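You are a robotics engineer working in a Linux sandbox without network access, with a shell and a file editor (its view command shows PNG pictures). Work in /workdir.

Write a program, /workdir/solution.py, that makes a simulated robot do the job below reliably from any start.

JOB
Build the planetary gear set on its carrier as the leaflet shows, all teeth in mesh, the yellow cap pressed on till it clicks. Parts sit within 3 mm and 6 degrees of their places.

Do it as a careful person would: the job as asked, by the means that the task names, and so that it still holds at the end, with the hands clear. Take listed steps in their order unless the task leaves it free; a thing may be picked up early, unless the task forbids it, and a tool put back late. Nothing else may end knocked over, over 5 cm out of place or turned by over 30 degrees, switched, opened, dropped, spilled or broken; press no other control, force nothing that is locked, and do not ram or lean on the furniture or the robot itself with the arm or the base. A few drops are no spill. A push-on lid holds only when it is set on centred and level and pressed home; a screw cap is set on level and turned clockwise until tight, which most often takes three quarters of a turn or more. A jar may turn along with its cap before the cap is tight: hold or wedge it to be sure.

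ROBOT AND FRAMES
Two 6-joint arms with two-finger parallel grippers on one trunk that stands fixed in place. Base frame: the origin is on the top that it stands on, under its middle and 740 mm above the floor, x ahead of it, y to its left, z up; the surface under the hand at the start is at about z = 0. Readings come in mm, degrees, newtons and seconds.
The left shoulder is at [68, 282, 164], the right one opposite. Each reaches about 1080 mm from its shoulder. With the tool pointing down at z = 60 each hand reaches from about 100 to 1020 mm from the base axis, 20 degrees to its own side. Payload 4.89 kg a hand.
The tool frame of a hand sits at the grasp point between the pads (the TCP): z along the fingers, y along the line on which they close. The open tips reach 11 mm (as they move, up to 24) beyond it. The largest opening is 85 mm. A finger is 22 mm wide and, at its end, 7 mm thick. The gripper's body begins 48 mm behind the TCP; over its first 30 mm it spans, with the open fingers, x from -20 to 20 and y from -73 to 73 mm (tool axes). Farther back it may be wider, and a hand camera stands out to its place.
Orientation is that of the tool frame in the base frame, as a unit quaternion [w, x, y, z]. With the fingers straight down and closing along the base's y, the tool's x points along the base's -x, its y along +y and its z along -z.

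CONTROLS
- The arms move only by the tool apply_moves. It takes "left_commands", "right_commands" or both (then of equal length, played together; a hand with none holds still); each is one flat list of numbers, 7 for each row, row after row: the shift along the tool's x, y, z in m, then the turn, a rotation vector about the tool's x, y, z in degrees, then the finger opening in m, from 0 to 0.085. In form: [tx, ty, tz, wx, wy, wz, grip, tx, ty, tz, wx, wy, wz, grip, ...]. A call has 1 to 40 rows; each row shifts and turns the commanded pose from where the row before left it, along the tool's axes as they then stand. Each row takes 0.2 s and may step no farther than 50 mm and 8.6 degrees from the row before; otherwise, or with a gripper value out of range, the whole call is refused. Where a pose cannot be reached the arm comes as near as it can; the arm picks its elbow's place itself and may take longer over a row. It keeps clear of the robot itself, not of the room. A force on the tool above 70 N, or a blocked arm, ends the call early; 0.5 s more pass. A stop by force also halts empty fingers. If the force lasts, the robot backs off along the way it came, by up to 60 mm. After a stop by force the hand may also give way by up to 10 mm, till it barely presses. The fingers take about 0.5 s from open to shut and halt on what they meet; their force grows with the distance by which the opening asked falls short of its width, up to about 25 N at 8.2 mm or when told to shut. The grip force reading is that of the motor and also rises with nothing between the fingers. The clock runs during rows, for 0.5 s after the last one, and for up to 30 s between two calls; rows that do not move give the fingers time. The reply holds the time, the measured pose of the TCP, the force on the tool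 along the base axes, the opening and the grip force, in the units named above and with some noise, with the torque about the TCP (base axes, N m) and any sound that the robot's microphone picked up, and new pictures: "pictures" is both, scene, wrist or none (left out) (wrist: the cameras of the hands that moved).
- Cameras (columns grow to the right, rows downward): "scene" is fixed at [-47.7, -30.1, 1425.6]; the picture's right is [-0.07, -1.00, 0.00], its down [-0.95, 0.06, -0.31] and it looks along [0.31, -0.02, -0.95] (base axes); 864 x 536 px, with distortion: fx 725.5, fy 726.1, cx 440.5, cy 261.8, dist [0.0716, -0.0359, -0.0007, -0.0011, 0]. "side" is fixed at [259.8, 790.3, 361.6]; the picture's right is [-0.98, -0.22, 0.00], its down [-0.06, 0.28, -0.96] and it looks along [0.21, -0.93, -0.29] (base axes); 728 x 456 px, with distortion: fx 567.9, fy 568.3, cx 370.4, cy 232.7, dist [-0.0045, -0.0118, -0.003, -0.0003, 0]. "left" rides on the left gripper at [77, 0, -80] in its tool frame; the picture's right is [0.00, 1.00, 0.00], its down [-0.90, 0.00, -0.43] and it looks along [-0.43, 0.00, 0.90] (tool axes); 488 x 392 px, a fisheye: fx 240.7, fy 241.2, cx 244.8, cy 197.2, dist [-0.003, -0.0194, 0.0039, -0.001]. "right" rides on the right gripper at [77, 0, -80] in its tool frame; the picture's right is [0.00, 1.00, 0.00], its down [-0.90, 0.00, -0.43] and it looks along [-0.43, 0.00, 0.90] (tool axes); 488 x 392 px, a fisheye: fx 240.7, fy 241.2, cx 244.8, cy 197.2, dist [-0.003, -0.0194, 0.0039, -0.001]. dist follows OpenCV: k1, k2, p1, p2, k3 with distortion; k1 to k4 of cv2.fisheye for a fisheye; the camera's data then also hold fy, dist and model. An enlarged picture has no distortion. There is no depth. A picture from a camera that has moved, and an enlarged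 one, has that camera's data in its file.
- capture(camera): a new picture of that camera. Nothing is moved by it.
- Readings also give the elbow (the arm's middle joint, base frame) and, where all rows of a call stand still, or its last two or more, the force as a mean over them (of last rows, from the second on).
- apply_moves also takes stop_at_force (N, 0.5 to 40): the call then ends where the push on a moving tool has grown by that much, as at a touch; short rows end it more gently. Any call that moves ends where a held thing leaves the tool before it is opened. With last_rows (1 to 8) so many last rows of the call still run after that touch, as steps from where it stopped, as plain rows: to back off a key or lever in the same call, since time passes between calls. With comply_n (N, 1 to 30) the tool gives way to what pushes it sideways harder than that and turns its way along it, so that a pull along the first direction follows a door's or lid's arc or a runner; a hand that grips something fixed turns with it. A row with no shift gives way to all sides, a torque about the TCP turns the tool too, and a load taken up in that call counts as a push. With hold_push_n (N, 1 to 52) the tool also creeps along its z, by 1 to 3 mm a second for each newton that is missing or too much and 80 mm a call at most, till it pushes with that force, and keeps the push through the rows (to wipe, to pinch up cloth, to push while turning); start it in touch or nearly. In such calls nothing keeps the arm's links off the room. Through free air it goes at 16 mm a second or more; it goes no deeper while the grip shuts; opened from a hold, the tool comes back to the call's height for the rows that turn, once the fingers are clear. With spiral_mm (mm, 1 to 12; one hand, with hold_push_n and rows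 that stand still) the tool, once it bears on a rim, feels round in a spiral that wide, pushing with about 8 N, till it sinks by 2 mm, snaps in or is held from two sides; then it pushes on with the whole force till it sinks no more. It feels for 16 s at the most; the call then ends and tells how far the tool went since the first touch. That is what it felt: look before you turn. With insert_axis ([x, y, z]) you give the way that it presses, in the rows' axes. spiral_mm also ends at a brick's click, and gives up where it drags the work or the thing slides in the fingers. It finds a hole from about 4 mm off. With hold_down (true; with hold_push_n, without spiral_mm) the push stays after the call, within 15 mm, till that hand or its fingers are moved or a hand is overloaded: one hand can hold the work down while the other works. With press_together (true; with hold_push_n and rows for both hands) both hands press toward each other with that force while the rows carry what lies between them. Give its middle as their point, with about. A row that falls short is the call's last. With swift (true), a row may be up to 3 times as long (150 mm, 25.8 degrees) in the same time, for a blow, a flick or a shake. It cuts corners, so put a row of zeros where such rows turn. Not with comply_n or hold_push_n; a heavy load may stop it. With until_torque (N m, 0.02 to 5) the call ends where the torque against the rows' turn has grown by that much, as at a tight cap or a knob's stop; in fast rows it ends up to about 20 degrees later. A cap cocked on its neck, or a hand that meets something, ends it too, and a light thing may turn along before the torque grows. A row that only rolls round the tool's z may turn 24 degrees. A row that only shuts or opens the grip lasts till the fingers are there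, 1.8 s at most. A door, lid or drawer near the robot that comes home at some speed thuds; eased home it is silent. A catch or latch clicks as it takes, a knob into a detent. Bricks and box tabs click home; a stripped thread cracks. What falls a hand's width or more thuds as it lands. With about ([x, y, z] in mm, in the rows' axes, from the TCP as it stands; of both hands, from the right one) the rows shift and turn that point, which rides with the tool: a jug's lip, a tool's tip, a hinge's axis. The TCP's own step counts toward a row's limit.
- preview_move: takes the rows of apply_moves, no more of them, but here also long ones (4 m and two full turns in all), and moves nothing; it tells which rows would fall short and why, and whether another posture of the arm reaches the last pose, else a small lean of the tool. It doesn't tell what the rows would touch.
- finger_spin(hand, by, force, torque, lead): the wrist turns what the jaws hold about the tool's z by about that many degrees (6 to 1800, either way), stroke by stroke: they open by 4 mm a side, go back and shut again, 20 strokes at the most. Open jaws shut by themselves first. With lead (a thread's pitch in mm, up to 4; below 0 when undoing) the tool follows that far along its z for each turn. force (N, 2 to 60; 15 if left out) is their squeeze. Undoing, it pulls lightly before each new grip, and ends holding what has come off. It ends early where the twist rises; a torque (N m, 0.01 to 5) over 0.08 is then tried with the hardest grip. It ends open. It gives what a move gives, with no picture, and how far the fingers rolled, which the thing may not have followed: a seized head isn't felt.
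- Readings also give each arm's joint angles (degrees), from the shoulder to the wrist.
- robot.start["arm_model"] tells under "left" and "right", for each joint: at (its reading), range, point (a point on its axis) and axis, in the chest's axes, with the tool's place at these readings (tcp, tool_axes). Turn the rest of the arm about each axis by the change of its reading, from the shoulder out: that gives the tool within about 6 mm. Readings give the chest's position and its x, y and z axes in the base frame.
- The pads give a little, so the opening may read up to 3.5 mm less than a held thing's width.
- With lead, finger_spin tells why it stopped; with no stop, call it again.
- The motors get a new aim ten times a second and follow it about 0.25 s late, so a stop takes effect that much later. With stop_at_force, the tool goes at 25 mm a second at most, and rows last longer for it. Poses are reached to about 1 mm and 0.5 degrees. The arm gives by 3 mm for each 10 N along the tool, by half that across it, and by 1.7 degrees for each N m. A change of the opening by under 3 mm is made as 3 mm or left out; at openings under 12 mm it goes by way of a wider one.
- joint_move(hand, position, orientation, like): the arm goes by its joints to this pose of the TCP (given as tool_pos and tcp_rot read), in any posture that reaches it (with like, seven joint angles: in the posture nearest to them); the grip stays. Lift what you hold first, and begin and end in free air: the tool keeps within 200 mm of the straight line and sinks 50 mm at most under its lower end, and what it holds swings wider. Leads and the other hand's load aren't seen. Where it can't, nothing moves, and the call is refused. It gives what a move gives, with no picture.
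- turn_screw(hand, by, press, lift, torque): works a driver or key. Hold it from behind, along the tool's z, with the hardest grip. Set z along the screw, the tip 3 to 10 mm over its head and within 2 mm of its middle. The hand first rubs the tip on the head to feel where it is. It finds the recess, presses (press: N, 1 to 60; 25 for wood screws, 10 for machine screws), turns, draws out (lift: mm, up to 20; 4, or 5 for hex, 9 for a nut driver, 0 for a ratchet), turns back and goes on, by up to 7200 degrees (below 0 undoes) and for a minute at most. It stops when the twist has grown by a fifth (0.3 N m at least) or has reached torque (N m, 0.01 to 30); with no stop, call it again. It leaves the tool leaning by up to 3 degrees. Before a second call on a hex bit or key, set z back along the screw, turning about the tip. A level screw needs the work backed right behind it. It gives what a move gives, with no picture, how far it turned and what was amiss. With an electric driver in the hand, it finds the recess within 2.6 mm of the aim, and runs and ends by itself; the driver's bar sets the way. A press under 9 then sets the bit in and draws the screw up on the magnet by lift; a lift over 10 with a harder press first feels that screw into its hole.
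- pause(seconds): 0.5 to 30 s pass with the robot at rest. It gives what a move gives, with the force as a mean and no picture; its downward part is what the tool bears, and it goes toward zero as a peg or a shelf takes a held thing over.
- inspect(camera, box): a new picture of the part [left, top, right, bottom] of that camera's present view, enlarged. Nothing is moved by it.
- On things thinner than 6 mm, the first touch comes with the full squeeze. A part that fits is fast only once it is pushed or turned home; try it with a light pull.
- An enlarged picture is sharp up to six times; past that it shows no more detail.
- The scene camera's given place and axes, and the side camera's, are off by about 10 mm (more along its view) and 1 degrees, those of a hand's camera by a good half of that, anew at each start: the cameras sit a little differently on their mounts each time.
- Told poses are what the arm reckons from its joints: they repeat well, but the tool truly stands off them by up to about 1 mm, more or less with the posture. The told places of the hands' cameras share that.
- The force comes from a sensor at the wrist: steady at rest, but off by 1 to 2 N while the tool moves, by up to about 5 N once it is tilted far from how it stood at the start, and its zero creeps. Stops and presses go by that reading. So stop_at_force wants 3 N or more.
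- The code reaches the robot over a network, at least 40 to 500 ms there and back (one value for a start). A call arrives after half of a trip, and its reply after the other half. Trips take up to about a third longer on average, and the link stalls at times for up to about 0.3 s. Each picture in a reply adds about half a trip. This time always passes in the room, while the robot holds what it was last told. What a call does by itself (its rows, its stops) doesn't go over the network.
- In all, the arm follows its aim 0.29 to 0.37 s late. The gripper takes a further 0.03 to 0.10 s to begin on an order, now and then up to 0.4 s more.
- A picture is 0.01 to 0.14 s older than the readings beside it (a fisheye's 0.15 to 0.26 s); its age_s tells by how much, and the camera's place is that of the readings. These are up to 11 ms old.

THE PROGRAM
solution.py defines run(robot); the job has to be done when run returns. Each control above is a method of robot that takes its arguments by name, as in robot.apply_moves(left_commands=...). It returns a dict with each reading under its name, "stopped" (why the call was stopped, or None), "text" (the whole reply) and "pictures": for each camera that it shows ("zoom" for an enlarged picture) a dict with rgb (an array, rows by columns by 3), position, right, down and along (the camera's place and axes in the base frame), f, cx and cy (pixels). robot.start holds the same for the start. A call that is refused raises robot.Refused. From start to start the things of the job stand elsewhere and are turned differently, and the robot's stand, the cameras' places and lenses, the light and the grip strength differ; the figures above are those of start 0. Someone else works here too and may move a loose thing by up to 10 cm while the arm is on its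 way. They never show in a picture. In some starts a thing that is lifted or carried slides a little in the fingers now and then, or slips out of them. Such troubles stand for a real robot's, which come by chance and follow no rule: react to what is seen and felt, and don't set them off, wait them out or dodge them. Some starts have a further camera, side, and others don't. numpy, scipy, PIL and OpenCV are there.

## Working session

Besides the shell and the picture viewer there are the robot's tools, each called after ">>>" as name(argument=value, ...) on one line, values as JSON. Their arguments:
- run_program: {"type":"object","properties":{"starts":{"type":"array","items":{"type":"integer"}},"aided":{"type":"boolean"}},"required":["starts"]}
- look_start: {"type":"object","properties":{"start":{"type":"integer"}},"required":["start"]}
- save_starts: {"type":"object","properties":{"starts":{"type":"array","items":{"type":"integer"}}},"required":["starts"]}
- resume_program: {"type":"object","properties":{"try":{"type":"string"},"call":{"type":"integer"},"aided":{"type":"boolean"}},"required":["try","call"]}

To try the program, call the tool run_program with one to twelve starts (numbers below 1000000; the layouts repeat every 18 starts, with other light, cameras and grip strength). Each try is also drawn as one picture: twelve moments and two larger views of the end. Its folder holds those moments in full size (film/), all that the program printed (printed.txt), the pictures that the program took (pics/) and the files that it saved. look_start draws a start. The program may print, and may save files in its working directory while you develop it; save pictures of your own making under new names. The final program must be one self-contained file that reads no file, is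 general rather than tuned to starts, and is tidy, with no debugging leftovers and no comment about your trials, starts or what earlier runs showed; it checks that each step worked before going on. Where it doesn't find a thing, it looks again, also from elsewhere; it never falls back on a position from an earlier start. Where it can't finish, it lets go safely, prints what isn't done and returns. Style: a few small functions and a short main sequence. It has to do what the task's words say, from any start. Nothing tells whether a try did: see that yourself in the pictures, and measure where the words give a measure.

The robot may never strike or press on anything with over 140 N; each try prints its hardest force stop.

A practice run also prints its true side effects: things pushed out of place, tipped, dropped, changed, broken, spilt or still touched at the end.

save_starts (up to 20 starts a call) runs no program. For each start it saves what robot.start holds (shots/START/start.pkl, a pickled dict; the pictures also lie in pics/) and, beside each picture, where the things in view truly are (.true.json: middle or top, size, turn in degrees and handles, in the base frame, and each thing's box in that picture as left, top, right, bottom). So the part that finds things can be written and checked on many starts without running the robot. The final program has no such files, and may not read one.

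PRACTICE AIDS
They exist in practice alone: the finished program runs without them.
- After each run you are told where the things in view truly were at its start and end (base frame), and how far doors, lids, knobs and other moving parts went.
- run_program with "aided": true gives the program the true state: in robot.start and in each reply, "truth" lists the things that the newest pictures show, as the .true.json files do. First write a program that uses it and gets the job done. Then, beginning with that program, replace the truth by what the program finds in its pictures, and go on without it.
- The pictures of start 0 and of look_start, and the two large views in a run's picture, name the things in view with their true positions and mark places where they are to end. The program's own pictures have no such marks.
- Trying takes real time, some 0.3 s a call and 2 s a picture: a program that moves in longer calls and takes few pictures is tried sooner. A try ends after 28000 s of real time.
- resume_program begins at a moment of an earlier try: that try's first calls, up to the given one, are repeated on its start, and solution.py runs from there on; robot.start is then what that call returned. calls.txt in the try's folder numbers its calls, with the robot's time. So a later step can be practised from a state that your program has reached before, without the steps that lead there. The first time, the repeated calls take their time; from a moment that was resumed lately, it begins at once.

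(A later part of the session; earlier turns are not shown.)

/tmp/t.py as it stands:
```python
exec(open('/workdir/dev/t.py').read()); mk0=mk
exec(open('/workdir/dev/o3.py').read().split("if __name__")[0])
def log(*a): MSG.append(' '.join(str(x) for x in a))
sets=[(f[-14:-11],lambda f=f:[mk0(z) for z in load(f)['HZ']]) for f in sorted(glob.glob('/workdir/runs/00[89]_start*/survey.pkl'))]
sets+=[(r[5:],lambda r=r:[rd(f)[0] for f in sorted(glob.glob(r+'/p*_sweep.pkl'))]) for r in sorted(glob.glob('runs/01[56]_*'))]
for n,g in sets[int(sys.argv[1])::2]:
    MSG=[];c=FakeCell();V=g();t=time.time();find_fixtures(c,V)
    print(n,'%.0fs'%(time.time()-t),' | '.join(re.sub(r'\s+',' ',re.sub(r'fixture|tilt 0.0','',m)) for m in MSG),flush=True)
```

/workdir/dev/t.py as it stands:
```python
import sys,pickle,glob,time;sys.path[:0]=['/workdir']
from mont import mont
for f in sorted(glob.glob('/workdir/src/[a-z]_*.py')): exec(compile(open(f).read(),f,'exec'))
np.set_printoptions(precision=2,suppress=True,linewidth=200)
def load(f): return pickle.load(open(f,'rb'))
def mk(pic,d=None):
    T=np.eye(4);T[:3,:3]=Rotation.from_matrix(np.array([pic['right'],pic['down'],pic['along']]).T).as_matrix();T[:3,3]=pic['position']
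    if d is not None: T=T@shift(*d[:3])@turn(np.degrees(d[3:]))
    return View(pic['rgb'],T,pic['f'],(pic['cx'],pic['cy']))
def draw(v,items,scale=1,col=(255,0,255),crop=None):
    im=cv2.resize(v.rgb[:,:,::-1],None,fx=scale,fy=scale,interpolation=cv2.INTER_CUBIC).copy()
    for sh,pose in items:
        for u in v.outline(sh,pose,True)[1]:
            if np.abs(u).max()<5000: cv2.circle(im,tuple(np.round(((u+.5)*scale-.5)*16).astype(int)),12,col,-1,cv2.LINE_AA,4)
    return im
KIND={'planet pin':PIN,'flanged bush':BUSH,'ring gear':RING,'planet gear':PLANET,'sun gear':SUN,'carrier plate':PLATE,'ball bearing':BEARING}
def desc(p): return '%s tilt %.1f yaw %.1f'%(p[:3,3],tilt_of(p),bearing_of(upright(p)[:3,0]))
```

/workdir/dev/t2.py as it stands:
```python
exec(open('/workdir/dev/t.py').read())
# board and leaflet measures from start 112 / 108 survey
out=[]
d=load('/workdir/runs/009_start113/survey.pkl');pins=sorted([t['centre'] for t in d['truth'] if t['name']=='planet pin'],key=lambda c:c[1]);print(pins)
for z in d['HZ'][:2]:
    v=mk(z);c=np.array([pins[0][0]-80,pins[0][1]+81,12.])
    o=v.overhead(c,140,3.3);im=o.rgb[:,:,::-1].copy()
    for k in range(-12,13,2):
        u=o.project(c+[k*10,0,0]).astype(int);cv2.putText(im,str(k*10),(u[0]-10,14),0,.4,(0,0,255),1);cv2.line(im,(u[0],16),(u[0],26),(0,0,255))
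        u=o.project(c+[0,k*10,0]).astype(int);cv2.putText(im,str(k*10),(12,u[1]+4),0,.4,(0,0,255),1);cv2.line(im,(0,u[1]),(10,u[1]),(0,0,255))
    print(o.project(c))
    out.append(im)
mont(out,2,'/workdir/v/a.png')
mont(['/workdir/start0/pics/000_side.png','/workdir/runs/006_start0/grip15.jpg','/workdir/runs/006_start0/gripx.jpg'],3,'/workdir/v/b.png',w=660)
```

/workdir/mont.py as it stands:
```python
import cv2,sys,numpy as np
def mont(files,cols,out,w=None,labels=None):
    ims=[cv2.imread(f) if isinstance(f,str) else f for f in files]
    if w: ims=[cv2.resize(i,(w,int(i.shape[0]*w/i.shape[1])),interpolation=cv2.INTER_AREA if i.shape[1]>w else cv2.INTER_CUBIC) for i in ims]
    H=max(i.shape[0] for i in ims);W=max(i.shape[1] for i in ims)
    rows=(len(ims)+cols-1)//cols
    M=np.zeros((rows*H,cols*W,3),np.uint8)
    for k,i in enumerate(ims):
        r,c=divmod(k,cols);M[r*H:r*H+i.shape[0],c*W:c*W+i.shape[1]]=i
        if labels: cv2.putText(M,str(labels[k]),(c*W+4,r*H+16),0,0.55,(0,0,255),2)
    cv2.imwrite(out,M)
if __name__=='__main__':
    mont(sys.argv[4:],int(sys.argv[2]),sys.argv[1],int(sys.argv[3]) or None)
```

>>> run_program(starts=[400,401,402,403,404,405,406,407,408,409,410,411])

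```text
start 400: the program ran to its end; ended at 1098 s after 566 calls; force stops 0; side effects: none; picture: runs/036_start400/film.png
truly, at the start (base frame, mm): planet pin middle [427.0, 346.0, 26.0], turned -90.0 degrees; flanged bush middle [300.0, 268.0, 24.0], turned 119.0 degrees; planet gear middle [253.0, -37.0, 11.0], turned -105.0 degrees; planet pin middle [427.0, 292.0, 26.0], turned -90.0 degrees; flanged bush middle [396.0, 137.0, 12.0], turned -99.0 degrees; planet gear middle [276.0, -155.0, 11.0], turned 134.0 degrees; planet pin middle [427.0, 238.0, 26.0], turned -90.0 degrees; flanged bush middle [250.0, 297.0, 12.0], turned 52.0 degrees; planet gear middle [147.0, 34.0, 11.0], turned -50.0 degrees; planet pin middle [427.0, 184.0, 26.0], turned -90.0 degrees; flanged bush middle [494.0, 49.0, 12.0], turned 143.0 degrees; planet gear middle [140.0, -216.0, 11.0], turned 162.0 degrees; ring gear middle [231.0, -369.0, 9.0], turned 104.0 degrees; sun gear middle [552.0, 296.0, 18.0], turned 108.0 degrees; carrier plate middle [470.0, -190.0, 13.0], turned -90.0 degrees; ball bearing middle [549.0, -14.0, 5.0], turned -86.0 degrees
truly, at the end (base frame, mm): planet pin middle [385.0, -40.0, 46.0], turned -136.0 degrees; flanged bush middle [345.0, 0.0, 46.0], turned 89.0 degrees; planet gear middle [424.0, 0.0, 48.0], turned -123.0 degrees; planet pin middle [345.0, 0.0, 46.0], turned -122.0 degrees; flanged bush middle [385.0, 40.0, 46.0], turned -118.0 degrees; planet gear middle [385.0, 40.0, 48.0], turned 126.0 degrees; planet pin middle [385.0, 40.0, 46.0], turned -124.0 degrees; flanged bush middle [384.0, -40.0, 46.0], turned 36.0 degrees; planet gear middle [345.0, 0.0, 48.0], turned -31.0 degrees; planet pin middle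 [425.0, 0.0, 46.0], turned -103.0 degrees; flanged bush middle [424.0, 0.0, 46.0], turned 127.0 degrees; planet gear middle [384.0, -40.0, 48.0], turned 147.0 degrees; ring gear middle [384.0, 0.0, 39.0], turned 121.0 degrees; sun gear middle [385.0, 0.0, 60.0], turned -1.0 degrees; carrier plate middle [385.0, 1.0, 62.0], turned -90.0 degrees; ball bearing middle [385.0, 0.0, 70.0], turned -70.0 degrees
Looking again: the sun gear is not where it was.
The gear set is built.

start 401: the program ran to its end; ended at 913 s after 481 calls; force stops 0; side effects: none; picture: runs/036_start401/film.png
truly, at the start (base frame, mm): planet pin middle [427.0, 346.0, 26.0], turned -90.0 degrees; flanged bush middle [484.0, 145.0, 12.0], turned -61.0 degrees; planet gear middle [351.0, -136.0, 11.0], turned -58.0 degrees; planet pin middle [427.0, 292.0, 26.0], turned -90.0 degrees; flanged bush middle [286.0, 66.0, 12.0], turned -24.0 degrees; planet gear middle [252.0, -3.0, 11.0], turned -105.0 degrees; planet pin middle [427.0, 238.0, 26.0], turned -90.0 degrees; flanged bush middle [166.0, 159.0, 12.0], turned 69.0 degrees; planet gear middle [512.0, 37.0, 11.0], turned 170.0 degrees; planet pin middle [427.0, 184.0, 26.0], turned -90.0 degrees; flanged bush middle [251.0, -101.0, 12.0], turned 64.0 degrees; planet gear middle [173.0, 66.0, 11.0], turned 96.0 degrees; ring gear middle [202.0, -242.0, 9.0], turned -113.0 degrees; sun gear middle [239.0, 308.0, 36.0], turned 99.0 degrees; carrier plate middle [470.0, -190.0, 13.0], turned -90.0 degrees; ball bearing middle [329.0, 278.0, 17.0], turned 19.0 degrees
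truly, at the end (base frame, mm): planet pin middle [385.0, -40.0, 46.0], turned -133.0 degrees; flanged bush middle [385.0, 40.0, 46.0], turned -90.0 degrees; planet gear middle [346.0, 0.0, 48.0], turned -33.0 degrees; planet pin middle [345.0, 0.0, 46.0], turned -133.0 degrees; flanged bush middle [425.0, 0.0, 46.0], turned -40.0 degrees; planet gear middle [385.0, 40.0, 48.0], turned -122.0 degrees; planet pin middle [385.0, 40.0, 46.0], turned -122.0 degrees; flanged bush middle [385.0, -40.0, 46.0], turned 83.0 degrees; planet gear middle [425.0, 0.0, 48.0], turned 170.0 degrees; planet pin middle [425.0, 0.0, 46.0], turned -104.0 degrees; flanged bush middle [346.0, 0.0, 46.0], turned 67.0 degrees; planet gear middle [385.0, -40.0, 48.0], turned 102.0 degrees; ring gear middle [385.0, 0.0, 39.0], turned -97.0 degrees; sun gear middle [385.0, 0.0, 60.0], turned 89.0 degrees; carrier plate middle [385.0, -1.0, 62.0], turned 0.0 degrees; ball bearing middle [385.0, 0.0, 70.0], turned 4.0 degrees
The gear set is built.

start 402: the program ran to its end; ended at 1145 s after 602 calls; force stops 1, the hardest at 70 N; side effects: none; picture: runs/036_start402/film.png
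truly, at the start (base frame, mm): planet pin middle [427.0, 346.0, 26.0], turned -90.0 degrees; flanged bush middle [315.0, 119.0, 12.0], turned 63.0 degrees; planet gear middle [249.0, -236.0, 11.0], turned 29.0 degrees; planet pin middle [427.0, 292.0, 26.0], turned -90.0 degrees; flanged bush middle [500.0, 386.0, 12.0], turned -168.0 degrees; planet gear middle [255.0, -10.0, 11.0], turned 25.0 degrees; planet pin middle [427.0, 238.0, 26.0], turned -90.0 degrees; flanged bush middle [362.0, 436.0, 12.0], turned 149.0 degrees; planet gear middle [279.0, -139.0, 11.0], turned -21.0 degrees; planet pin middle [427.0, 184.0, 26.0], turned -90.0 degrees; flanged bush middle [556.0, 35.0, 12.0], turned -74.0 degrees; planet gear middle [554.0, -27.0, 11.0], turned 142.0 degrees; ring gear middle [387.0, -385.0, 11.0], turned -4.0 degrees; sun gear middle [209.0, 308.0, 36.0], turned 67.0 degrees; carrier plate middle [476.0, -190.0, 13.0], turned -99.0 degrees; ball bearing middle [583.0, 285.0, 5.0], turned 53.0 degrees
truly, at the end (base frame, mm): planet pin middle [385.0, -40.0, 46.0], turned -135.0 degrees; flanged bush middle [385.0, 40.0, 46.0], turned 63.0 degrees; planet gear middle [385.0, -40.0, 48.0], turned 34.0 degrees; planet pin middle [345.0, 0.0, 46.0], turned -122.0 degrees; flanged bush middle [345.0, 0.0, 46.0], turned 148.0 degrees; planet gear middle [385.0, 40.0, 48.0], turned 12.0 degrees; planet pin middle [385.0, 40.0, 46.0], turned -120.0 degrees; flanged bush middle [385.0, -40.0, 46.0], turned 88.0 degrees; planet gear middle [345.0, 0.0, 48.0], turned -11.0 degrees; planet pin middle [425.0, 0.0, 46.0], turned -104.0 degrees; flanged bush middle [425.0, 0.0, 46.0], turned -88.0 degrees; planet gear middle [425.0, 0.0, 48.0], turned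 147.0 degrees; ring gear middle [385.0, 0.0, 39.0], turned -7.0 degrees; sun gear middle [385.0, 0.0, 60.0], turned 22.0 degrees; carrier plate middle [386.0, 1.0, 62.0], turned -90.0 degrees; ball bearing middle [386.0, 0.0, 70.0], turned -129.0 degrees
Looking again: the fingers did not get hold of the ring gear.
Setback: the bearing slipped out of the fingers.
Looking again: the bearing is not in its place.
Setback: the bearing slipped out of the fingers.
Looking again: the bearing is not in its place.
The gear set is built.

start 403: the program ran to its end; ended at 1141 s after 693 calls; force stops 0; side effects: none; picture: runs/036_start403/film.png
truly, at the start (base frame, mm): planet pin middle [377.0, 296.0, 26.0], turned -90.0 degrees; flanged bush middle [332.0, 140.0, 24.0], turned 43.0 degrees; planet gear middle [460.0, -22.0, 11.0], turned -115.0 degrees; planet pin middle [377.0, 242.0, 26.0], turned -90.0 degrees; flanged bush middle [162.0, 312.0, 12.0], turned -73.0 degrees; planet gear middle [130.0, 19.0, 11.0], turned -5.0 degrees; planet pin middle [377.0, 188.0, 26.0], turned -90.0 degrees; flanged bush middle [181.0, 267.0, 12.0], turned -120.0 degrees; planet gear middle [112.0, -299.0, 11.0], turned 170.0 degrees; planet pin middle [377.0, 134.0, 26.0], turned -90.0 degrees; flanged bush middle [194.0, -115.0, 12.0], turned -125.0 degrees; planet gear middle [313.0, -259.0, 11.0], turned 60.0 degrees; ring gear middle [341.0, -455.0, 11.0], turned 173.0 degrees; sun gear middle [207.0, -15.0, 36.0], turned -91.0 degrees; carrier plate middle [420.0, -240.0, 13.0], turned -90.0 degrees; ball bearing middle [279.0, 313.0, 17.0], turned -144.0 degrees
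truly, at the end (base frame, mm): planet pin middle [335.0, -90.0, 46.0], turned -119.0 degrees; flanged bush middle [334.0, -10.0, 46.0], turned 28.0 degrees; planet gear middle [375.0, -50.0, 48.0], turned -124.0 degrees; planet pin middle [295.0, -50.0, 46.0], turned -122.0 degrees; flanged bush middle [335.0, -90.0, 46.0], turned -89.0 degrees; planet gear middle [334.0, -10.0, 48.0], turned 10.0 degrees; planet pin middle [335.0, -10.0, 46.0], turned -123.0 degrees; flanged bush middle [295.0, -51.0, 46.0], turned -135.0 degrees; planet gear middle [335.0, -90.0, 48.0], turned -125.0 degrees; planet pin middle [375.0, -50.0, 46.0], turned -104.0 degrees; flanged bush middle [375.0, -50.0, 46.0], turned -142.0 degrees; planet gear middle [295.0, -51.0, 48.0], turned 78.0 degrees; ring gear middle [335.0, -50.0, 39.0], turned -135.0 degrees; sun gear middle [335.0, -50.0, 60.0], turned -112.0 degrees; carrier plate middle [334.0, -50.0, 62.0], turned -90.0 degrees; ball bearing middle [335.0, -50.0, 70.0], turned -158.0 degrees
Looking again: the planet gear is not where it was.
Looking again: the planet gear is not where it was.
The gear set is built.

start 404: the program ran to its end; ended at 868 s after 482 calls; force stops 0; side effects: none; picture: runs/036_start404/film.png
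truly, at the start (base frame, mm): planet pin middle [377.0, 346.0, 26.0], turned -90.0 degrees; flanged bush middle [412.0, 125.0, 12.0], turned 69.0 degrees; planet gear middle [292.0, 127.0, 11.0], turned 157.0 degrees; planet pin middle [377.0, 292.0, 26.0], turned -90.0 degrees; flanged bush middle [148.0, 254.0, 12.0], turned 84.0 degrees; planet gear middle [224.0, -318.0, 11.0], turned 115.0 degrees; planet pin middle [377.0, 238.0, 26.0], turned -90.0 degrees; flanged bush middle [132.0, -24.0, 12.0], turned 151.0 degrees; planet gear middle [109.0, 77.0, 11.0], turned 70.0 degrees; planet pin middle [377.0, 184.0, 26.0], turned -90.0 degrees; flanged bush middle [224.0, 340.0, 24.0], turned 13.0 degrees; planet gear middle [101.0, -131.0, 11.0], turned 102.0 degrees; ring gear middle [366.0, -457.0, 14.0], turned 141.0 degrees; sun gear middle [449.0, 420.0, 36.0], turned 107.0 degrees; carrier plate middle [423.0, -193.0, 13.0], turned -95.0 degrees; ball bearing middle [477.0, 73.0, 5.0], turned 21.0 degrees
truly, at the end (base frame, mm): planet pin middle [335.0, -40.0, 46.0], turned -135.0 degrees; flanged bush middle [375.0, 0.0, 46.0], turned 65.0 degrees; planet gear middle [376.0, 0.0, 48.0], turned 149.0 degrees; planet pin middle [295.0, 0.0, 46.0], turned -135.0 degrees; flanged bush middle [295.0, 0.0, 46.0], turned 85.0 degrees; planet gear middle [335.0, -40.0, 48.0], turned 148.0 degrees; planet pin middle [335.0, 40.0, 46.0], turned -121.0 degrees; flanged bush middle [335.0, 40.0, 46.0], turned 136.0 degrees; planet gear middle [335.0, 41.0, 48.0], turned 104.0 degrees; planet pin middle [375.0, 0.0, 46.0], turned -103.0 degrees; flanged bush middle [336.0, -40.0, 46.0], turned -17.0 degrees; planet gear middle [295.0, 0.0, 48.0], turned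 81.0 degrees; ring gear middle [335.0, 0.0, 39.0], turned -172.0 degrees; sun gear middle [335.0, 0.0, 60.0], turned 43.0 degrees; carrier plate middle [336.0, 0.0, 62.0], turned -90.0 degrees; ball bearing middle [335.0, 0.0, 70.0], turned 21.0 degrees
The gear set is built.

start 405: the program ran to its end; ended at 961 s after 547 calls; force stops 0; side effects: none; picture: runs/036_start405/film.png
truly, at the start (base frame, mm): planet pin middle [427.0, 446.0, 26.0], turned -90.0 degrees; flanged bush middle [241.0, 297.0, 12.0], turned 146.0 degrees; planet gear middle [194.0, 204.0, 11.0], turned 126.0 degrees; planet pin middle [427.0, 392.0, 26.0], turned -90.0 degrees; flanged bush middle [247.0, 113.0, 12.0], turned 150.0 degrees; planet gear middle [104.0, -131.0, 11.0], turned -52.0 degrees; planet pin middle [427.0, 338.0, 26.0], turned -90.0 degrees; flanged bush middle [522.0, 342.0, 12.0], turned -45.0 degrees; planet gear middle [515.0, 274.0, 11.0], turned 55.0 degrees; planet pin middle [427.0, 284.0, 26.0], turned -90.0 degrees; flanged bush middle [521.0, 55.0, 12.0], turned -139.0 degrees; planet gear middle [356.0, -55.0, 11.0], turned 72.0 degrees; ring gear middle [420.0, -327.0, 11.0], turned 179.0 degrees; sun gear middle [326.0, 493.0, 36.0], turned -43.0 degrees; carrier plate middle [470.0, -90.0, 13.0], turned -90.0 degrees; ball bearing middle [348.0, 245.0, 13.0], turned -179.0 degrees
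truly, at the end (base frame, mm): planet pin middle [385.0, 60.0, 46.0], turned -135.0 degrees; flanged bush middle [345.0, 99.0, 46.0], turned 101.0 degrees; planet gear middle [345.0, 99.0, 48.0], turned 128.0 degrees; planet pin middle [345.0, 100.0, 46.0], turned -135.0 degrees; flanged bush middle [385.0, 140.0, 46.0], turned 165.0 degrees; planet gear middle [385.0, 60.0, 48.0], turned -75.0 degrees; planet pin middle [385.0, 140.0, 46.0], turned -120.0 degrees; flanged bush middle [385.0, 60.0, 46.0], turned -75.0 degrees; planet gear middle [385.0, 139.0, 48.0], turned 38.0 degrees; planet pin middle [425.0, 100.0, 46.0], turned -101.0 degrees; flanged bush middle [424.0, 100.0, 46.0], turned -138.0 degrees; planet gear middle [424.0, 100.0, 48.0], turned 83.0 degrees; ring gear middle [384.0, 100.0, 39.0], turned -118.0 degrees; sun gear middle [385.0, 100.0, 60.0], turned -116.0 degrees; carrier plate middle [385.0, 100.0, 62.0], turned -90.0 degrees; ball bearing middle [385.0, 100.0, 70.0], turned -140.0 degrees
Looking again: the fingers did not get hold of the ring gear.
Looking again: the bearing is not where it was.
The gear set is built.

start 406: the program ran to its end; ended at 1049 s after 576 calls; force stops 0; side effects: none; picture: runs/036_start406/film.png
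truly, at the start (base frame, mm): planet pin middle [377.0, 446.0, 26.0], turned -90.0 degrees; flanged bush middle [465.0, 331.0, 12.0], turned -22.0 degrees; planet gear middle [208.0, 164.0, 11.0], turned 113.0 degrees; planet pin middle [377.0, 392.0, 26.0], turned -90.0 degrees; flanged bush middle [464.0, 288.0, 12.0], turned -146.0 degrees; planet gear middle [121.0, -165.0, 11.0], turned 93.0 degrees; planet pin middle [377.0, 338.0, 26.0], turned -90.0 degrees; flanged bush middle [489.0, 200.0, 12.0], turned -109.0 degrees; planet gear middle [250.0, -83.0, 11.0], turned 107.0 degrees; planet pin middle [377.0, 284.0, 26.0], turned -90.0 degrees; flanged bush middle [237.0, 88.0, 12.0], turned 91.0 degrees; planet gear middle [104.0, -33.0, 11.0], turned -25.0 degrees; ring gear middle [380.0, -342.0, 14.0], turned -145.0 degrees; sun gear middle [479.0, 433.0, 36.0], turned -129.0 degrees; carrier plate middle [420.0, -90.0, 13.0], turned -90.0 degrees; ball bearing middle [130.0, 88.0, 5.0], turned 84.0 degrees
truly, at the end (base frame, mm): planet pin middle [336.0, 60.0, 46.0], turned -147.0 degrees; flanged bush middle [336.0, 60.0, 46.0], turned -45.0 degrees; planet gear middle [376.0, 100.0, 48.0], turned 124.0 degrees; planet pin middle [295.0, 100.0, 46.0], turned -135.0 degrees; flanged bush middle [296.0, 100.0, 46.0], turned -170.0 degrees; planet gear middle [336.0, 60.0, 48.0], turned 78.0 degrees; planet pin middle [335.0, 140.0, 46.0], turned -122.0 degrees; flanged bush middle [335.0, 140.0, 46.0], turned -124.0 degrees; planet gear middle [335.0, 140.0, 48.0], turned 101.0 degrees; planet pin middle [375.0, 100.0, 46.0], turned -123.0 degrees; flanged bush middle [375.0, 100.0, 46.0], turned 60.0 degrees; planet gear middle [296.0, 100.0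, 48.0], turned -56.0 degrees; ring gear middle [336.0, 100.0, 39.0], turned -120.0 degrees; sun gear middle [335.0, 100.0, 60.0], turned -180.0 degrees; carrier plate middle [336.0, 101.0, 62.0], turned -90.0 degrees; ball bearing middle [336.0, 100.0, 70.0], turned 117.0 degrees
Looking again: the fingers did not get hold of the bush.
Setback: the planet gear slipped out of the fingers.
Looking again: the planet gear is not in its place.
Setback: the bearing slipped out of the fingers.
The gear set is built.

start 407: the program ran to its end; ended at 1001 s after 517 calls; force stops 0; side effects: none; picture: runs/036_start407/film.png
truly, at the start (base frame, mm): planet pin middle [377.0, 346.0, 26.0], turned -90.0 degrees; flanged bush middle [344.0, 370.0, 24.0], turned -170.0 degrees; planet gear middle [152.0, 58.0, 11.0], turned -82.0 degrees; planet pin middle [377.0, 292.0, 26.0], turned -90.0 degrees; flanged bush middle [236.0, 10.0, 12.0], turned -63.0 degrees; planet gear middle [9.0, -221.0, 11.0], turned 158.0 degrees; planet pin middle [377.0, 238.0, 26.0], turned -90.0 degrees; flanged bush middle [508.0, 157.0, 12.0], turned -166.0 degrees; planet gear middle [168.0, 149.0, 11.0], turned 11.0 degrees; planet pin middle [377.0, 184.0, 26.0], turned -90.0 degrees; flanged bush middle [343.0, 100.0, 12.0], turned -159.0 degrees; planet gear middle [270.0, -232.0, 11.0], turned 60.0 degrees; ring gear middle [290.0, -404.0, 11.0], turned -127.0 degrees; sun gear middle [471.0, 211.0, 36.0], turned -4.0 degrees; carrier plate middle [421.0, -190.0, 13.0], turned -90.0 degrees; ball bearing middle [390.0, 485.0, 5.0], turned -68.0 degrees
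truly, at the end (base frame, mm): planet pin middle [335.0, -40.0, 46.0], turned -136.0 degrees; flanged bush middle [336.0, -40.0, 46.0], turned 145.0 degrees; planet gear middle [375.0, 0.0, 48.0], turned -58.0 degrees; planet pin middle [295.0, 0.0, 46.0], turned -124.0 degrees; flanged bush middle [336.0, 40.0, 46.0], turned -92.0 degrees; planet gear middle [336.0, -40.0, 48.0], turned 100.0 degrees; planet pin middle [335.0, 40.0, 46.0], turned -102.0 degrees; flanged bush middle [296.0, 0.0, 46.0], turned 164.0 degrees; planet gear middle [336.0, 40.0, 48.0], turned 31.0 degrees; planet pin middle [375.0, 0.0, 46.0], turned -102.0 degrees; flanged bush middle [375.0, 0.0, 46.0], turned -148.0 degrees; planet gear middle [296.0, 0.0, 48.0], turned 77.0 degrees; ring gear middle [336.0, 0.0, 39.0], turned -53.0 degrees; sun gear middle [335.0, 0.0, 60.0], turned -20.0 degrees; carrier plate middle [336.0, 0.0, 62.0], turned -90.0 degrees; ball bearing middle [335.0, 0.0, 70.0], turned -129.0 degrees
Looking again: the bush is not where it was.
The gear set is built.

start 408: the program ran to its end; ended at 1219 s after 670 calls; force stops 0; side effects: none; picture: runs/036_start408/film.png
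truly, at the start (base frame, mm): planet pin middle [327.0, 346.0, 26.0], turned -90.0 degrees; flanged bush middle [224.0, 400.0, 12.0], turned 0.0 degrees; planet gear middle [105.0, 18.0, 11.0], turned -22.0 degrees; planet pin middle [327.0, 292.0, 26.0], turned -90.0 degrees; flanged bush middle [333.0, 124.0, 12.0], turned 94.0 degrees; planet gear middle [413.0, -95.0, 11.0], turned -90.0 degrees; planet pin middle [327.0, 238.0, 26.0], turned -90.0 degrees; flanged bush middle [406.0, -12.0, 12.0], turned 54.0 degrees; planet gear middle [112.0, -72.0, 11.0], turned -127.0 degrees; planet pin middle [327.0, 184.0, 26.0], turned -90.0 degrees; flanged bush middle [231.0, 294.0, 24.0], turned -96.0 degrees; planet gear middle [133.0, -197.0, 11.0], turned -13.0 degrees; ring gear middle [293.0, -370.0, 15.0], turned -51.0 degrees; sun gear middle [142.0, 221.0, 36.0], turned 86.0 degrees; carrier plate middle [370.0, -190.0, 13.0], turned -90.0 degrees; ball bearing middle [422.0, 92.0, 5.0], turned -161.0 degrees
truly, at the end (base frame, mm): planet pin middle [285.0, -40.0, 46.0], turned -135.0 degrees; flanged bush middle [285.0, -40.0, 46.0], turned -58.0 degrees; planet gear middle [284.0, 40.0, 48.0], turned 36.0 degrees; planet pin middle [245.0, 0.0, 46.0], turned -136.0 degrees; flanged bush middle [284.0, 40.0, 46.0], turned 109.0 degrees; planet gear middle [325.0, 0.0, 48.0], turned -77.0 degrees; planet pin middle [284.0, 40.0, 46.0], turned -120.0 degrees; flanged bush middle [325.0, 0.0, 46.0], turned 70.0 degrees; planet gear middle [285.0, -40.0, 48.0], turned -144.0 degrees; planet pin middle [325.0, 0.0, 46.0], turned -101.0 degrees; flanged bush middle [245.0, 0.0, 46.0], turned -159.0 degrees; planet gear middle [245.0, 0.0, 48.0], turned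 -10.0 degrees; ring gear middle [284.0, 0.0, 39.0], turned 8.0 degrees; sun gear middle [285.0, 0.0, 60.0], turned 89.0 degrees; carrier plate middle [285.0, 0.0, 62.0], turned -89.0 degrees; ball bearing middle [285.0, -1.0, 70.0], turned -161.0 degrees
Looking again: the fingers did not get hold of the bush.
Setback: the planet gear slipped out of the fingers.
Looking again: the planet gear is not in its place.
Looking again: the planet gear is not where it was.
The gear set is built.

start 409: the program ran to its end; ended at 1131 s after 516 calls; force stops 0; side effects: none; picture: runs/036_start409/film.png
truly, at the start (base frame, mm): planet pin middle [427.0, 346.0, 26.0], turned -90.0 degrees; flanged bush middle [250.0, 216.0, 12.0], turned -17.0 degrees; planet gear middle [258.0, -8.0, 11.0], turned 149.0 degrees; planet pin middle [427.0, 292.0, 26.0], turned -90.0 degrees; flanged bush middle [497.0, 128.0, 12.0], turned 49.0 degrees; planet gear middle [150.0, 55.0, 11.0], turned 120.0 degrees; planet pin middle [427.0, 238.0, 26.0], turned -90.0 degrees; flanged bush middle [493.0, 287.0, 12.0], turned 18.0 degrees; planet gear middle [517.0, -93.0, 11.0], turned -7.0 degrees; planet pin middle [427.0, 184.0, 26.0], turned -90.0 degrees; flanged bush middle [292.0, 96.0, 12.0], turned 46.0 degrees; planet gear middle [154.0, -106.0, 11.0], turned -121.0 degrees; ring gear middle [409.0, -434.0, 11.0], turned -54.0 degrees; sun gear middle [262.0, 439.0, 36.0], turned -28.0 degrees; carrier plate middle [470.0, -190.0, 13.0], turned -90.0 degrees; ball bearing middle [224.0, 94.0, 5.0], turned 32.0 degrees
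truly, at the end (base frame, mm): planet pin middle [385.0, -40.0, 46.0], turned -135.0 degrees; flanged bush middle [384.0, 40.0, 46.0], turned -16.0 degrees; planet gear middle [384.0, 40.0, 48.0], turned 145.0 degrees; planet pin middle [345.0, 0.0, 46.0], turned -121.0 degrees; flanged bush middle [344.0, 0.0, 46.0], turned 20.0 degrees; planet gear middle [344.0, 0.0, 48.0], turned 143.0 degrees; planet pin middle [385.0, 40.0, 46.0], turned -102.0 degrees; flanged bush middle [384.0, -40.0, 46.0], turned -27.0 degrees; planet gear middle [424.0, 0.0, 48.0], turned 11.0 degrees; planet pin middle [425.0, 0.0, 46.0], turned -103.0 degrees; flanged bush middle [424.0, 0.0, 46.0], turned 47.0 degrees; planet gear middle [384.0, -40.0, 48.0], turned -147.0 degrees; ring gear middle [385.0, 0.0, 39.0], turned -15.0 degrees; sun gear middle [385.0, 0.0, 60.0], turned -89.0 degrees; carrier plate middle [384.0, 0.0, 62.0], turned -90.0 degrees; ball bearing middle [385.0, 0.0, 70.0], turned 48.0 degrees
Looking again: the fingers did not get hold of the bush.
The gear set is built.

start 410: the program ran to its end; ended at 886 s after 483 calls; force stops 0; side effects: none; picture: runs/036_start410/film.png
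truly, at the start (base frame, mm): planet pin middle [377.0, 396.0, 26.0], turned -90.0 degrees; flanged bush middle [198.0, 145.0, 12.0], turned 38.0 degrees; planet gear middle [84.0, -223.0, 11.0], turned 125.0 degrees; planet pin middle [377.0, 342.0, 26.0], turned -90.0 degrees; flanged bush middle [262.0, 478.0, 12.0], turned -89.0 degrees; planet gear middle [481.0, -16.0, 11.0], turned -43.0 degrees; planet pin middle [377.0, 288.0, 26.0], turned -90.0 degrees; flanged bush middle [309.0, 465.0, 12.0], turned -69.0 degrees; planet gear middle [472.0, 149.0, 11.0], turned -120.0 degrees; planet pin middle [377.0, 234.0, 26.0], turned -90.0 degrees; flanged bush middle [239.0, 71.0, 12.0], turned 6.0 degrees; planet gear middle [248.0, -130.0, 11.0], turned -1.0 degrees; ring gear middle [370.0, -353.0, 14.0], turned 118.0 degrees; sun gear middle [473.0, 225.0, 36.0], turned -105.0 degrees; carrier plate middle [420.0, -140.0, 13.0], turned -90.0 degrees; ball bearing middle [48.0, 171.0, 5.0], turned 55.0 degrees
truly, at the end (base frame, mm): planet pin middle [335.0, 10.0, 46.0], turned -150.0 degrees; flanged bush middle [334.0, 90.0, 46.0], turned 54.0 degrees; planet gear middle [335.0, 9.0, 48.0], turned 101.0 degrees; planet pin middle [295.0, 50.0, 46.0], turned -136.0 degrees; flanged bush middle [335.0, 10.0, 46.0], turned -164.0 degrees; planet gear middle [375.0, 50.0, 48.0], turned -34.0 degrees; planet pin middle [335.0, 90.0, 46.0], turned -120.0 degrees; flanged bush middle [295.0, 50.0, 46.0], turned -144.0 degrees; planet gear middle [334.0, 90.0, 48.0], turned -124.0 degrees; planet pin middle [375.0, 50.0, 46.0], turned -105.0 degrees; flanged bush middle [375.0, 50.0, 46.0], turned -8.0 degrees; planet gear middle [295.0, 50.0, 48.0],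 turned 11.0 degrees; ring gear middle [335.0, 50.0, 39.0], turned 143.0 degrees; sun gear middle [335.0, 50.0, 60.0], turned -133.0 degrees; carrier plate middle [335.0, 50.0, 62.0], turned 0.0 degrees; ball bearing middle [335.0, 50.0, 70.0], turned 101.0 degrees
The gear set is built.

start 411: the program ran to its end; ended at 1207 s after 610 calls; force stops 0; side effects: none; picture: runs/036_start411/film.png
truly, at the start (base frame, mm): planet pin middle [427.0, 346.0, 26.0], turned -90.0 degrees; flanged bush middle [489.0, 371.0, 9.0], turned -87.0 degrees; planet gear middle [319.0, -264.0, 11.0], turned -59.0 degrees; planet pin middle [427.0, 292.0, 26.0], turned -90.0 degrees; flanged bush middle [358.0, 258.0, 24.0], turned -90.0 degrees; planet gear middle [195.0, 77.0, 11.0], turned 109.0 degrees; planet pin middle [427.0, 238.0, 26.0], turned -90.0 degrees; flanged bush middle [250.0, 182.0, 12.0], turned 134.0 degrees; planet gear middle [288.0, -130.0, 11.0], turned -92.0 degrees; planet pin middle [427.0, 184.0, 26.0], turned -90.0 degrees; flanged bush middle [337.0, 128.0, 12.0], turned 19.0 degrees; planet gear middle [365.0, -135.0, 11.0], turned 0.0 degrees; ring gear middle [259.0, -413.0, 9.0], turned 154.0 degrees; sun gear middle [269.0, 94.0, 36.0], turned 81.0 degrees; carrier plate middle [470.0, -190.0, 13.0], turned -90.0 degrees; ball bearing middle [533.0, 70.0, 5.0], turned 45.0 degrees
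truly, at the end (base frame, mm): planet pin middle [385.0, -40.0, 46.0], turned -140.0 degrees; flanged bush middle [385.0, -40.0, 46.0], turned -96.0 degrees; planet gear middle [386.0, -41.0, 48.0], turned -34.0 degrees; planet pin middle [345.0, 0.0, 46.0], turned -135.0 degrees; flanged bush middle [345.0, 0.0, 46.0], turned -120.0 degrees; planet gear middle [386.0, 41.0, 48.0], turned 101.0 degrees; planet pin middle [385.0, 40.0, 46.0], turned -104.0 degrees; flanged bush middle [385.0, 40.0, 46.0], turned 134.0 degrees; planet gear middle [345.0, 0.0, 48.0], turned -79.0 degrees; planet pin middle [425.0, 0.0, 46.0], turned -105.0 degrees; flanged bush middle [425.0, 0.0, 46.0], turned 64.0 degrees; planet gear middle [425.0, 0.0, 48.0], turned 11.0 degrees; ring gear middle [385.0, 0.0, 39.0], turned -97.0 degrees; sun gear middle [385.0, 0.0, 60.0], turned 89.0 degrees; carrier plate middle [385.0, 0.0, 62.0], turned -90.0 degrees; ball bearing middle [385.0, 0.0, 70.0], turned 42.0 degrees
Looking again: the bush is not where it was.
Looking again: the bearing is not where it was.
Looking again: the fingers did not get hold of the cap.
The gear set is built.
```

```bash
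cd /workdir; r=runs/036_start402; ls $r $r/film; head -5 $r/calls.txt | cut -c1-300; grep -niE 'stop|force' $r/calls.txt | cut -c1-260 | tail -30; ls $r/pics | wc -l; cat /tmp/t2.py
```

```text
runs/036_start402:
calls.txt
film
film.png
pics
printed.txt
solution.py

runs/036_start402/film:
00_0s.png
01_29s.png
02_87s.png
03_166s.png
04_239s.png
05_301s.png
06_374s.png
07_468s.png
08_579s.png
09_793s.png
10_977s.png
11_1145s.png
1 4.0 s apply_moves
2 4.2 s preview_move
3 6.5 s apply_moves
4 6.8 s inspect
5 7.1 s preview_move
300
import json,glob,re,sys,os
import numpy as np
run=sys.argv[1]; t0,t1=map(float,sys.argv[2:4])
calls=[l.split() for l in open(run+'/calls.txt')]
files=sorted(glob.glob(run+'/pics/*.json'),key=lambda f:int(os.path.basename(f).split('_')[0]))
zoom=[f for f in files if not os.path.basename(f).startswith('000')]
ins=[c for c in calls if c[3]=='inspect']
print(len(zoom),len(ins),zoom[:2])
for f,c in zip(zoom,ins):
    if t0<=float(c[1])<=t1:
        j=json.load(open(f)); p=np.array(j['position']); a=np.array(j['along']); g=p+a*(15-p[2])/a[2]
        print(os.path.basename(f),c[0],c[1],p.round(),'at',g.round()[:2], 'f',round(j['f']))
```

View /workdir/runs/036_start402/film.png

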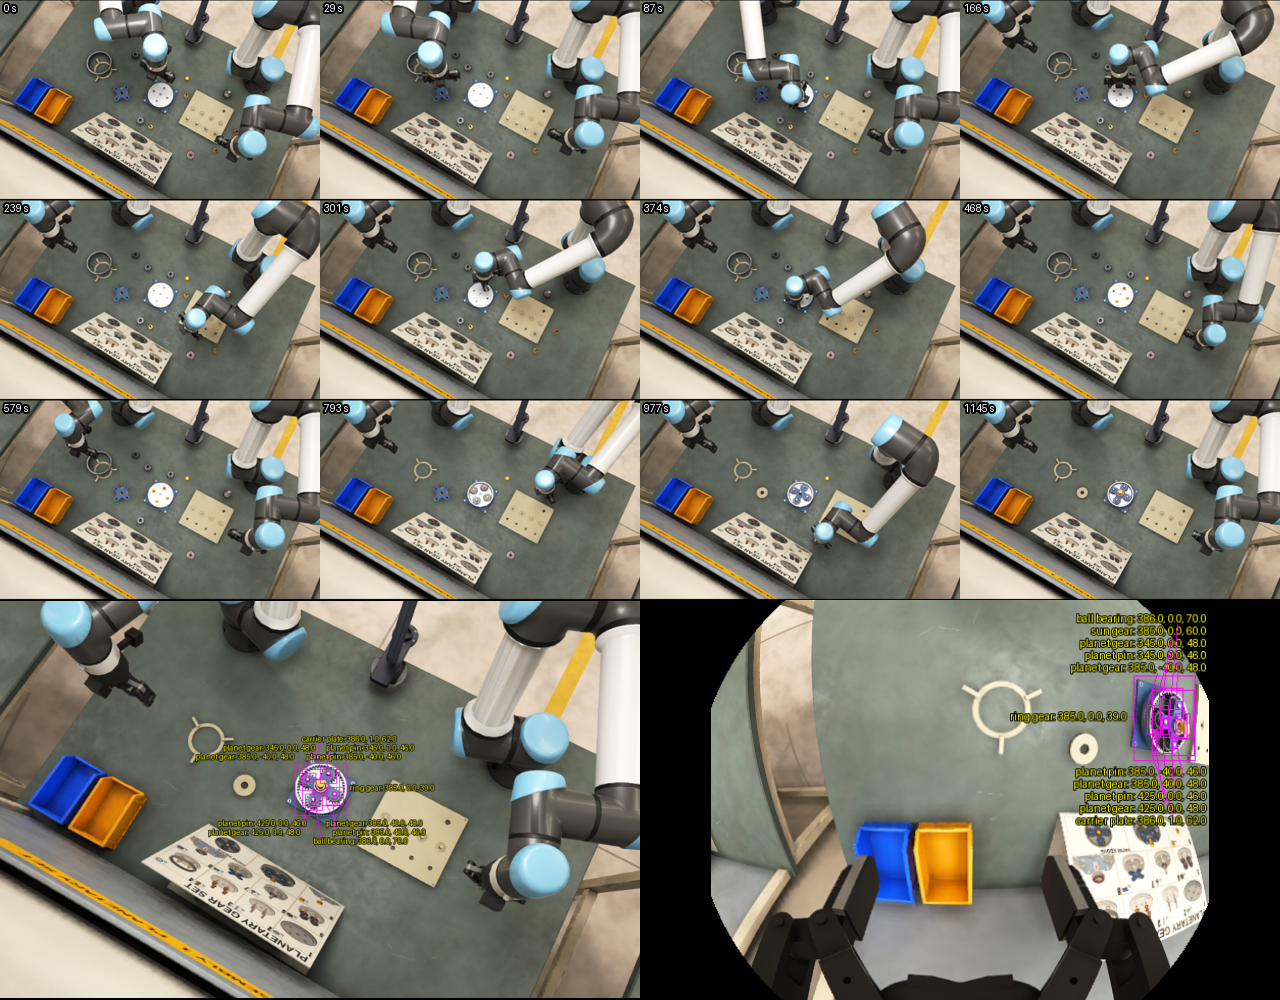

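```bash
cd /workdir; r=runs/036_start402; awk 'NR>1{printf "%s:%s%.1f ", $1, substr($4,1,1), $2-p} {p=$2}' $r/calls.txt | tr ' ' '\n' | awk -F: '$1>=440 || ($1>=262 && $1<=335)' | tr '\n' ' '; echo; python3 /tmp/t2.py $r 860 1145 | awk '{print $1,$2,$3,$(NF-4),$(NF-3),$(NF-2)}' | tr -s ' ' | paste - - 
```

```text
262:i0.2 263:a8.0 264:i0.2 265:a3.7 266:i0.2 267:a3.7 268:i0.4 269:a4.1 270:i0.3 271:a3.1 272:a2.4 273:i0.3 274:a3.7 275:i0.2 276:a3.7 277:i0.2 278:a4.1 279:i0.3 280:p2.9 281:a2.9 282:i0.3 283:p0.4 284:a2.1 285:i0.3 286:p2.7 287:p0.3 288:a3.3 289:i0.2 290:p0.5 291:a2.7 292:i0.2 293:p0.6 294:a1.6 295:a2.3 296:a1.9 297:a1.6 298:p0.3 299:a9.0 300:a1.3 301:i0.3 302:a3.1 303:a1.6 304:a2.0 305:a1.3 306:a1.7 307:a2.4 308:i0.2 309:a4.1 310:i0.2 311:p0.9 312:p0.2 313:a5.5 314:i0.3 315:p0.6 316:a2.1 317:i0.2 318:p0.7 319:a1.9 320:a1.9 321:a1.9 322:a1.5 323:p0.3 324:a2.7 325:i0.3 326:a2.4 327:a3.1 328:a1.9 329:a1.3 330:a1.7 331:a1.8 332:i0.3 333:a4.0 334:i0.3 335:p1.1 440:i0.3 441:p0.6 442:a2.0 443:a1.8 444:a2.1 445:a1.5 446:p0.2 447:a3.4 448:i0.2 449:a2.3 450:a3.5 451:a1.8 452:a1.4 453:a1.7 454:a1.9 455:i0.3 456:a4.1 457:i0.2 458:a8.1 459:p0.2 460:p0.3 461:a3.5 462:i0.2 463:p0.6 464:a2.1 465:i0.3 466:p0.5 467:a1.9 468:a1.9 469:a1.9 470:a1.5 471:p0.3 472:a1.9 473:a2.3 474:a1.3 475:a1.7 476:a3.6 477:a6.8 478:i0.2 479:a7.7 480:a2.3 481:i0.2 482:a3.8 483:i0.2 484:a3.7 485:i0.3 486:a4.1 487:i0.3 488:a3.1 489:a1.9 490:i0.3 491:a3.7 492:i0.3 493:a3.7 494:i0.3 495:a4.1 496:i0.2 497:a5.8 498:p0.2 499:a3.7 500:i0.2 501:p0.5 502:a2.2 503:i0.2 504:p4.8 505:p0.3 506:a2.2 507:i0.3 508:p0.5 509:a2.1 510:i0.3 511:p0.5 512:a2.0 513:a1.9 514:a1.9 515:a1.9 516:a1.5 517:p0.3 518:a2.3 519:a1.8 520:a1.3 521:a1.7 522:a4.3 523:a6.7 524:i0.3 525:a7.7 526:a2.3 527:i0.2 528:a3.7 529:i0.3 530:a3.7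 531:i0.2 532:a4.1 533:i0.3 534:a3.0 535:a2.0 536:i0.2 537:a3.7 538:i0.2 539:a3.7 540:i0.3 541:a4.1 542:i0.2 543:a5.7 544:p0.2 545:a3.9 546:i0.3 547:p0.4 548:a2.0 549:i0.3 550:p4.7 551:p0.2 552:a2.1 553:i0.2 554:p0.5 555:a2.2 556:i0.2 557:p0.5 558:a1.9 559:a1.9 560:a2.0 561:a1.5 562:p0.2 563:a3.3 564:i0.2 565:a2.3 566:a3.0 567:a2.0 568:a1.3 569:a1.6 570:a1.9 571:i0.3 572:a4.0 573:i0.2 574:p0.7 575:p0.2 576:a4.2 577:i0.2 578:p0.5 579:a2.2 580:i0.2 581:p0.6 582:a1.7 583:a2.3 584:a1.9 585:a1.4 586:p0.3 587:a3.1 588:i0.4 589:a2.4 590:a1.6 591:a1.7 592:a2.8 593:a1.3 594:a1.7 595:a2.0 596:i0.2 597:a4.2 598:i0.2 599:a4.3 600:a3.7 601:a1.3 602:a5.0 
146 146 ['runs/036_start402/pics/005_zoom.json', 146 146 ['runs/036_start402/pics/005_zoom.json', 'runs/036_start402/pics/008_zoom.json'] 146 146	496_zoom.json 455 864.1 at [416. 31.]
498_zoom.json 457 868.4 at [366. 38.]	504_zoom.json 462 880.7 at [651. 273.]
507_zoom.json 465 883.7 at [582. 285.]	520_zoom.json 478 909.5 at [365. 39.]
523_zoom.json 481 919.7 at [598. 446.]	525_zoom.json 483 923.7 at [566. 53.]
528_zoom.json 485 927.7 at [189. -16.]	530_zoom.json 487 932.1 at [295. 341.]
533_zoom.json 490 937.4 [ 599. -445.]	535_zoom.json 492 941.4 at [564. -55.]
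537_zoom.json 494 945.4 at [188. 9.]	539_zoom.json 496 949.7 [ 298. -340.]
543_zoom.json 500 959.6 at [597. 161.]	546_zoom.json 503 962.5 at [627. 224.]
550_zoom.json 507 970.1 at [599. 166.]	553_zoom.json 510 973.0 at [535. 201.]
568_zoom.json 524 1001.4 at [366. 38.]	571_zoom.json 527 1011.6 at [600. 445.]
573_zoom.json 529 1015.6 at [565. 54.]	575_zoom.json 531 1019.5 at [187. -16.]
577_zoom.json 533 1023.9 at [294. 344.]	581_zoom.json 536 1029.1 [ 598. -446.]
583_zoom.json 538 1033.0 at [565. -56.]	585_zoom.json 540 1037.0 at [189. 12.]
587_zoom.json 542 1041.3 [ 297. -340.]	591_zoom.json 546 1051.4 at [544. 102.]
594_zoom.json 549 1054.1 at [583. 161.]	598_zoom.json 553 1061.3 at [559. 110.]
601_zoom.json 556 1064.2 at [496. 145.]	609_zoom.json 564 1075.7 at [401. -16.]
617_zoom.json 571 1088.1 at [413. -31.]	619_zoom.json 573 1092.3 at [363. -37.]
623_zoom.json 577 1097.6 at [266. 19.]	626_zoom.json 580 1100.5 at [231. 81.]
634_zoom.json 588 1112.2 at [398. -20.]	642_zoom.json 596 1125.9 at [408. -36.]
644_zoom.json 598 1130.3 at [425. 11.]	
```

```bash
cd /workdir; r=runs/036_start402; awk 'NR>1{printf "%s%s%.1f ", ($1%20==0?"\n"$1":":""), substr($4,1,1), $2-p} {p=$2}' $r/calls.txt | sed -E 's/([ip])[0-9.]+ /\1 /g' | head -23; python3 mont.py v/b.png 4 400 $r/pics/{504,507,543,546,550,553,591,601}_zoom.png
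```

```text
p a2.3 i p a3.5 i p a3.4 i p a3.9 i a3.0 p a2.0 i p a3.5 
20:i p a3.5 i p a3.8 i a32.7 i a4.4 i a3.6 i a4.3 i a3.8 i a3.6 i i 
40:a7.7 a4.3 i a4.4 i a3.6 i a4.0 i a3.9 i a3.6 i i p p a4.5 i p a2.1 
60:i p a1.7 a2.5 a1.9 a1.5 p a3.0 i a2.2 a1.7 a2.3 a1.3 a1.7 a1.9 i a4.0 i p p 
80:a5.8 i p a2.1 i p a2.4 a2.5 a1.9 a1.5 p a2.9 i a2.3 a1.7 a1.9 a1.3 a1.7 a1.9 i 
100:a4.0 i p p a3.6 i p a2.1 i p a2.2 a1.8 a2.7 a1.8 a1.7 p a3.5 i a2.2 a1.7 
120:a1.9 a1.3 a1.7 a1.9 i a4.0 i p p a5.7 i p a2.1 i p a1.7 a2.4 a1.9 a1.5 p 
140:a4.3 i a2.2 a1.6 a2.4 a1.2 a1.8 a2.0 i a4.0 i p p a4.3 i p a2.1 i p a2.4 
160:a1.7 a2.5 a1.9 a1.5 p a2.7 i a2.3 a3.3 a2.0 a1.3 a1.6 a2.2 i a4.0 i p p a4.2 i 
180:p a2.1 i p a1.7 a2.4 a1.9 a1.5 p a2.4 i a2.4 a3.3 a1.9 a1.3 a1.7 a2.1 i a4.0 i 
200:p p a4.4 i p a2.1 i p a1.6 a2.5 a2.0 a1.4 p a4.3 i a2.6 a3.3 a1.9 a1.3 a1.6 
220:a2.1 i a4.0 i p p a6.8 i p a2.1 i p a1.7 a2.5 a1.9 a1.4 p a4.7 i a2.3 
240:a3.2 a2.0 a1.3 a1.7 a2.1 i a4.0 i a8.0 p p a2.8 i p a2.6 i p a1.7 a2.2 a2.1 
260:a3.7 a7.0 i a8.0 i a3.7 i a3.7 i a4.1 i a3.1 a2.4 i a3.7 i a3.7 i a4.1 i 
280:p a2.9 i p a2.1 i p p a3.3 i p a2.7 i p a1.6 a2.3 a1.9 a1.6 p a9.0 
300:a1.3 i a3.1 a1.6 a2.0 a1.3 a1.7 a2.4 i a4.1 i p p a5.5 i p a2.1 i p a1.9 
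320:a1.9 a1.9 a1.5 p a2.7 i a2.4 a3.1 a1.9 a1.3 a1.7 a1.8 i a4.0 i p p a3.9 i p 
340:a2.1 i p a1.9 a1.8 a1.9 a1.5 p a2.8 i a2.2 a3.1 a2.4 a1.3 a1.7 a1.9 i a4.0 i p 
360:p a4.1 i p a2.1 i p a1.9 a1.9 a1.9 a1.5 p a3.0 i a4.3 a3.1 a2.3 a1.3 a1.7 a1.9 
380:i a4.0 i p p a4.2 i p a2.1 i p a1.9 a1.9 a1.9 a1.5 p a3.4 i a2.3 a3.1 
400:a1.8 a1.3 a1.7 a1.9 i a4.1 i a8.5 p p a3.7 i p a2.1 i p a2.3 a1.7 a2.8 a1.9 
420:a1.5 p a4.1 i a4.3 a1.9 a1.9 a1.3 a1.7 a2.3 i a4.0 i a5.1 p p a3.5 i p a2.3 
440:i p a2.0 a1.8 a2.1 a1.5 p a3.4 i a2.3 a3.5 a1.8 a1.4 a1.7 a1.9 i a4.1 i a8.1 p 
```

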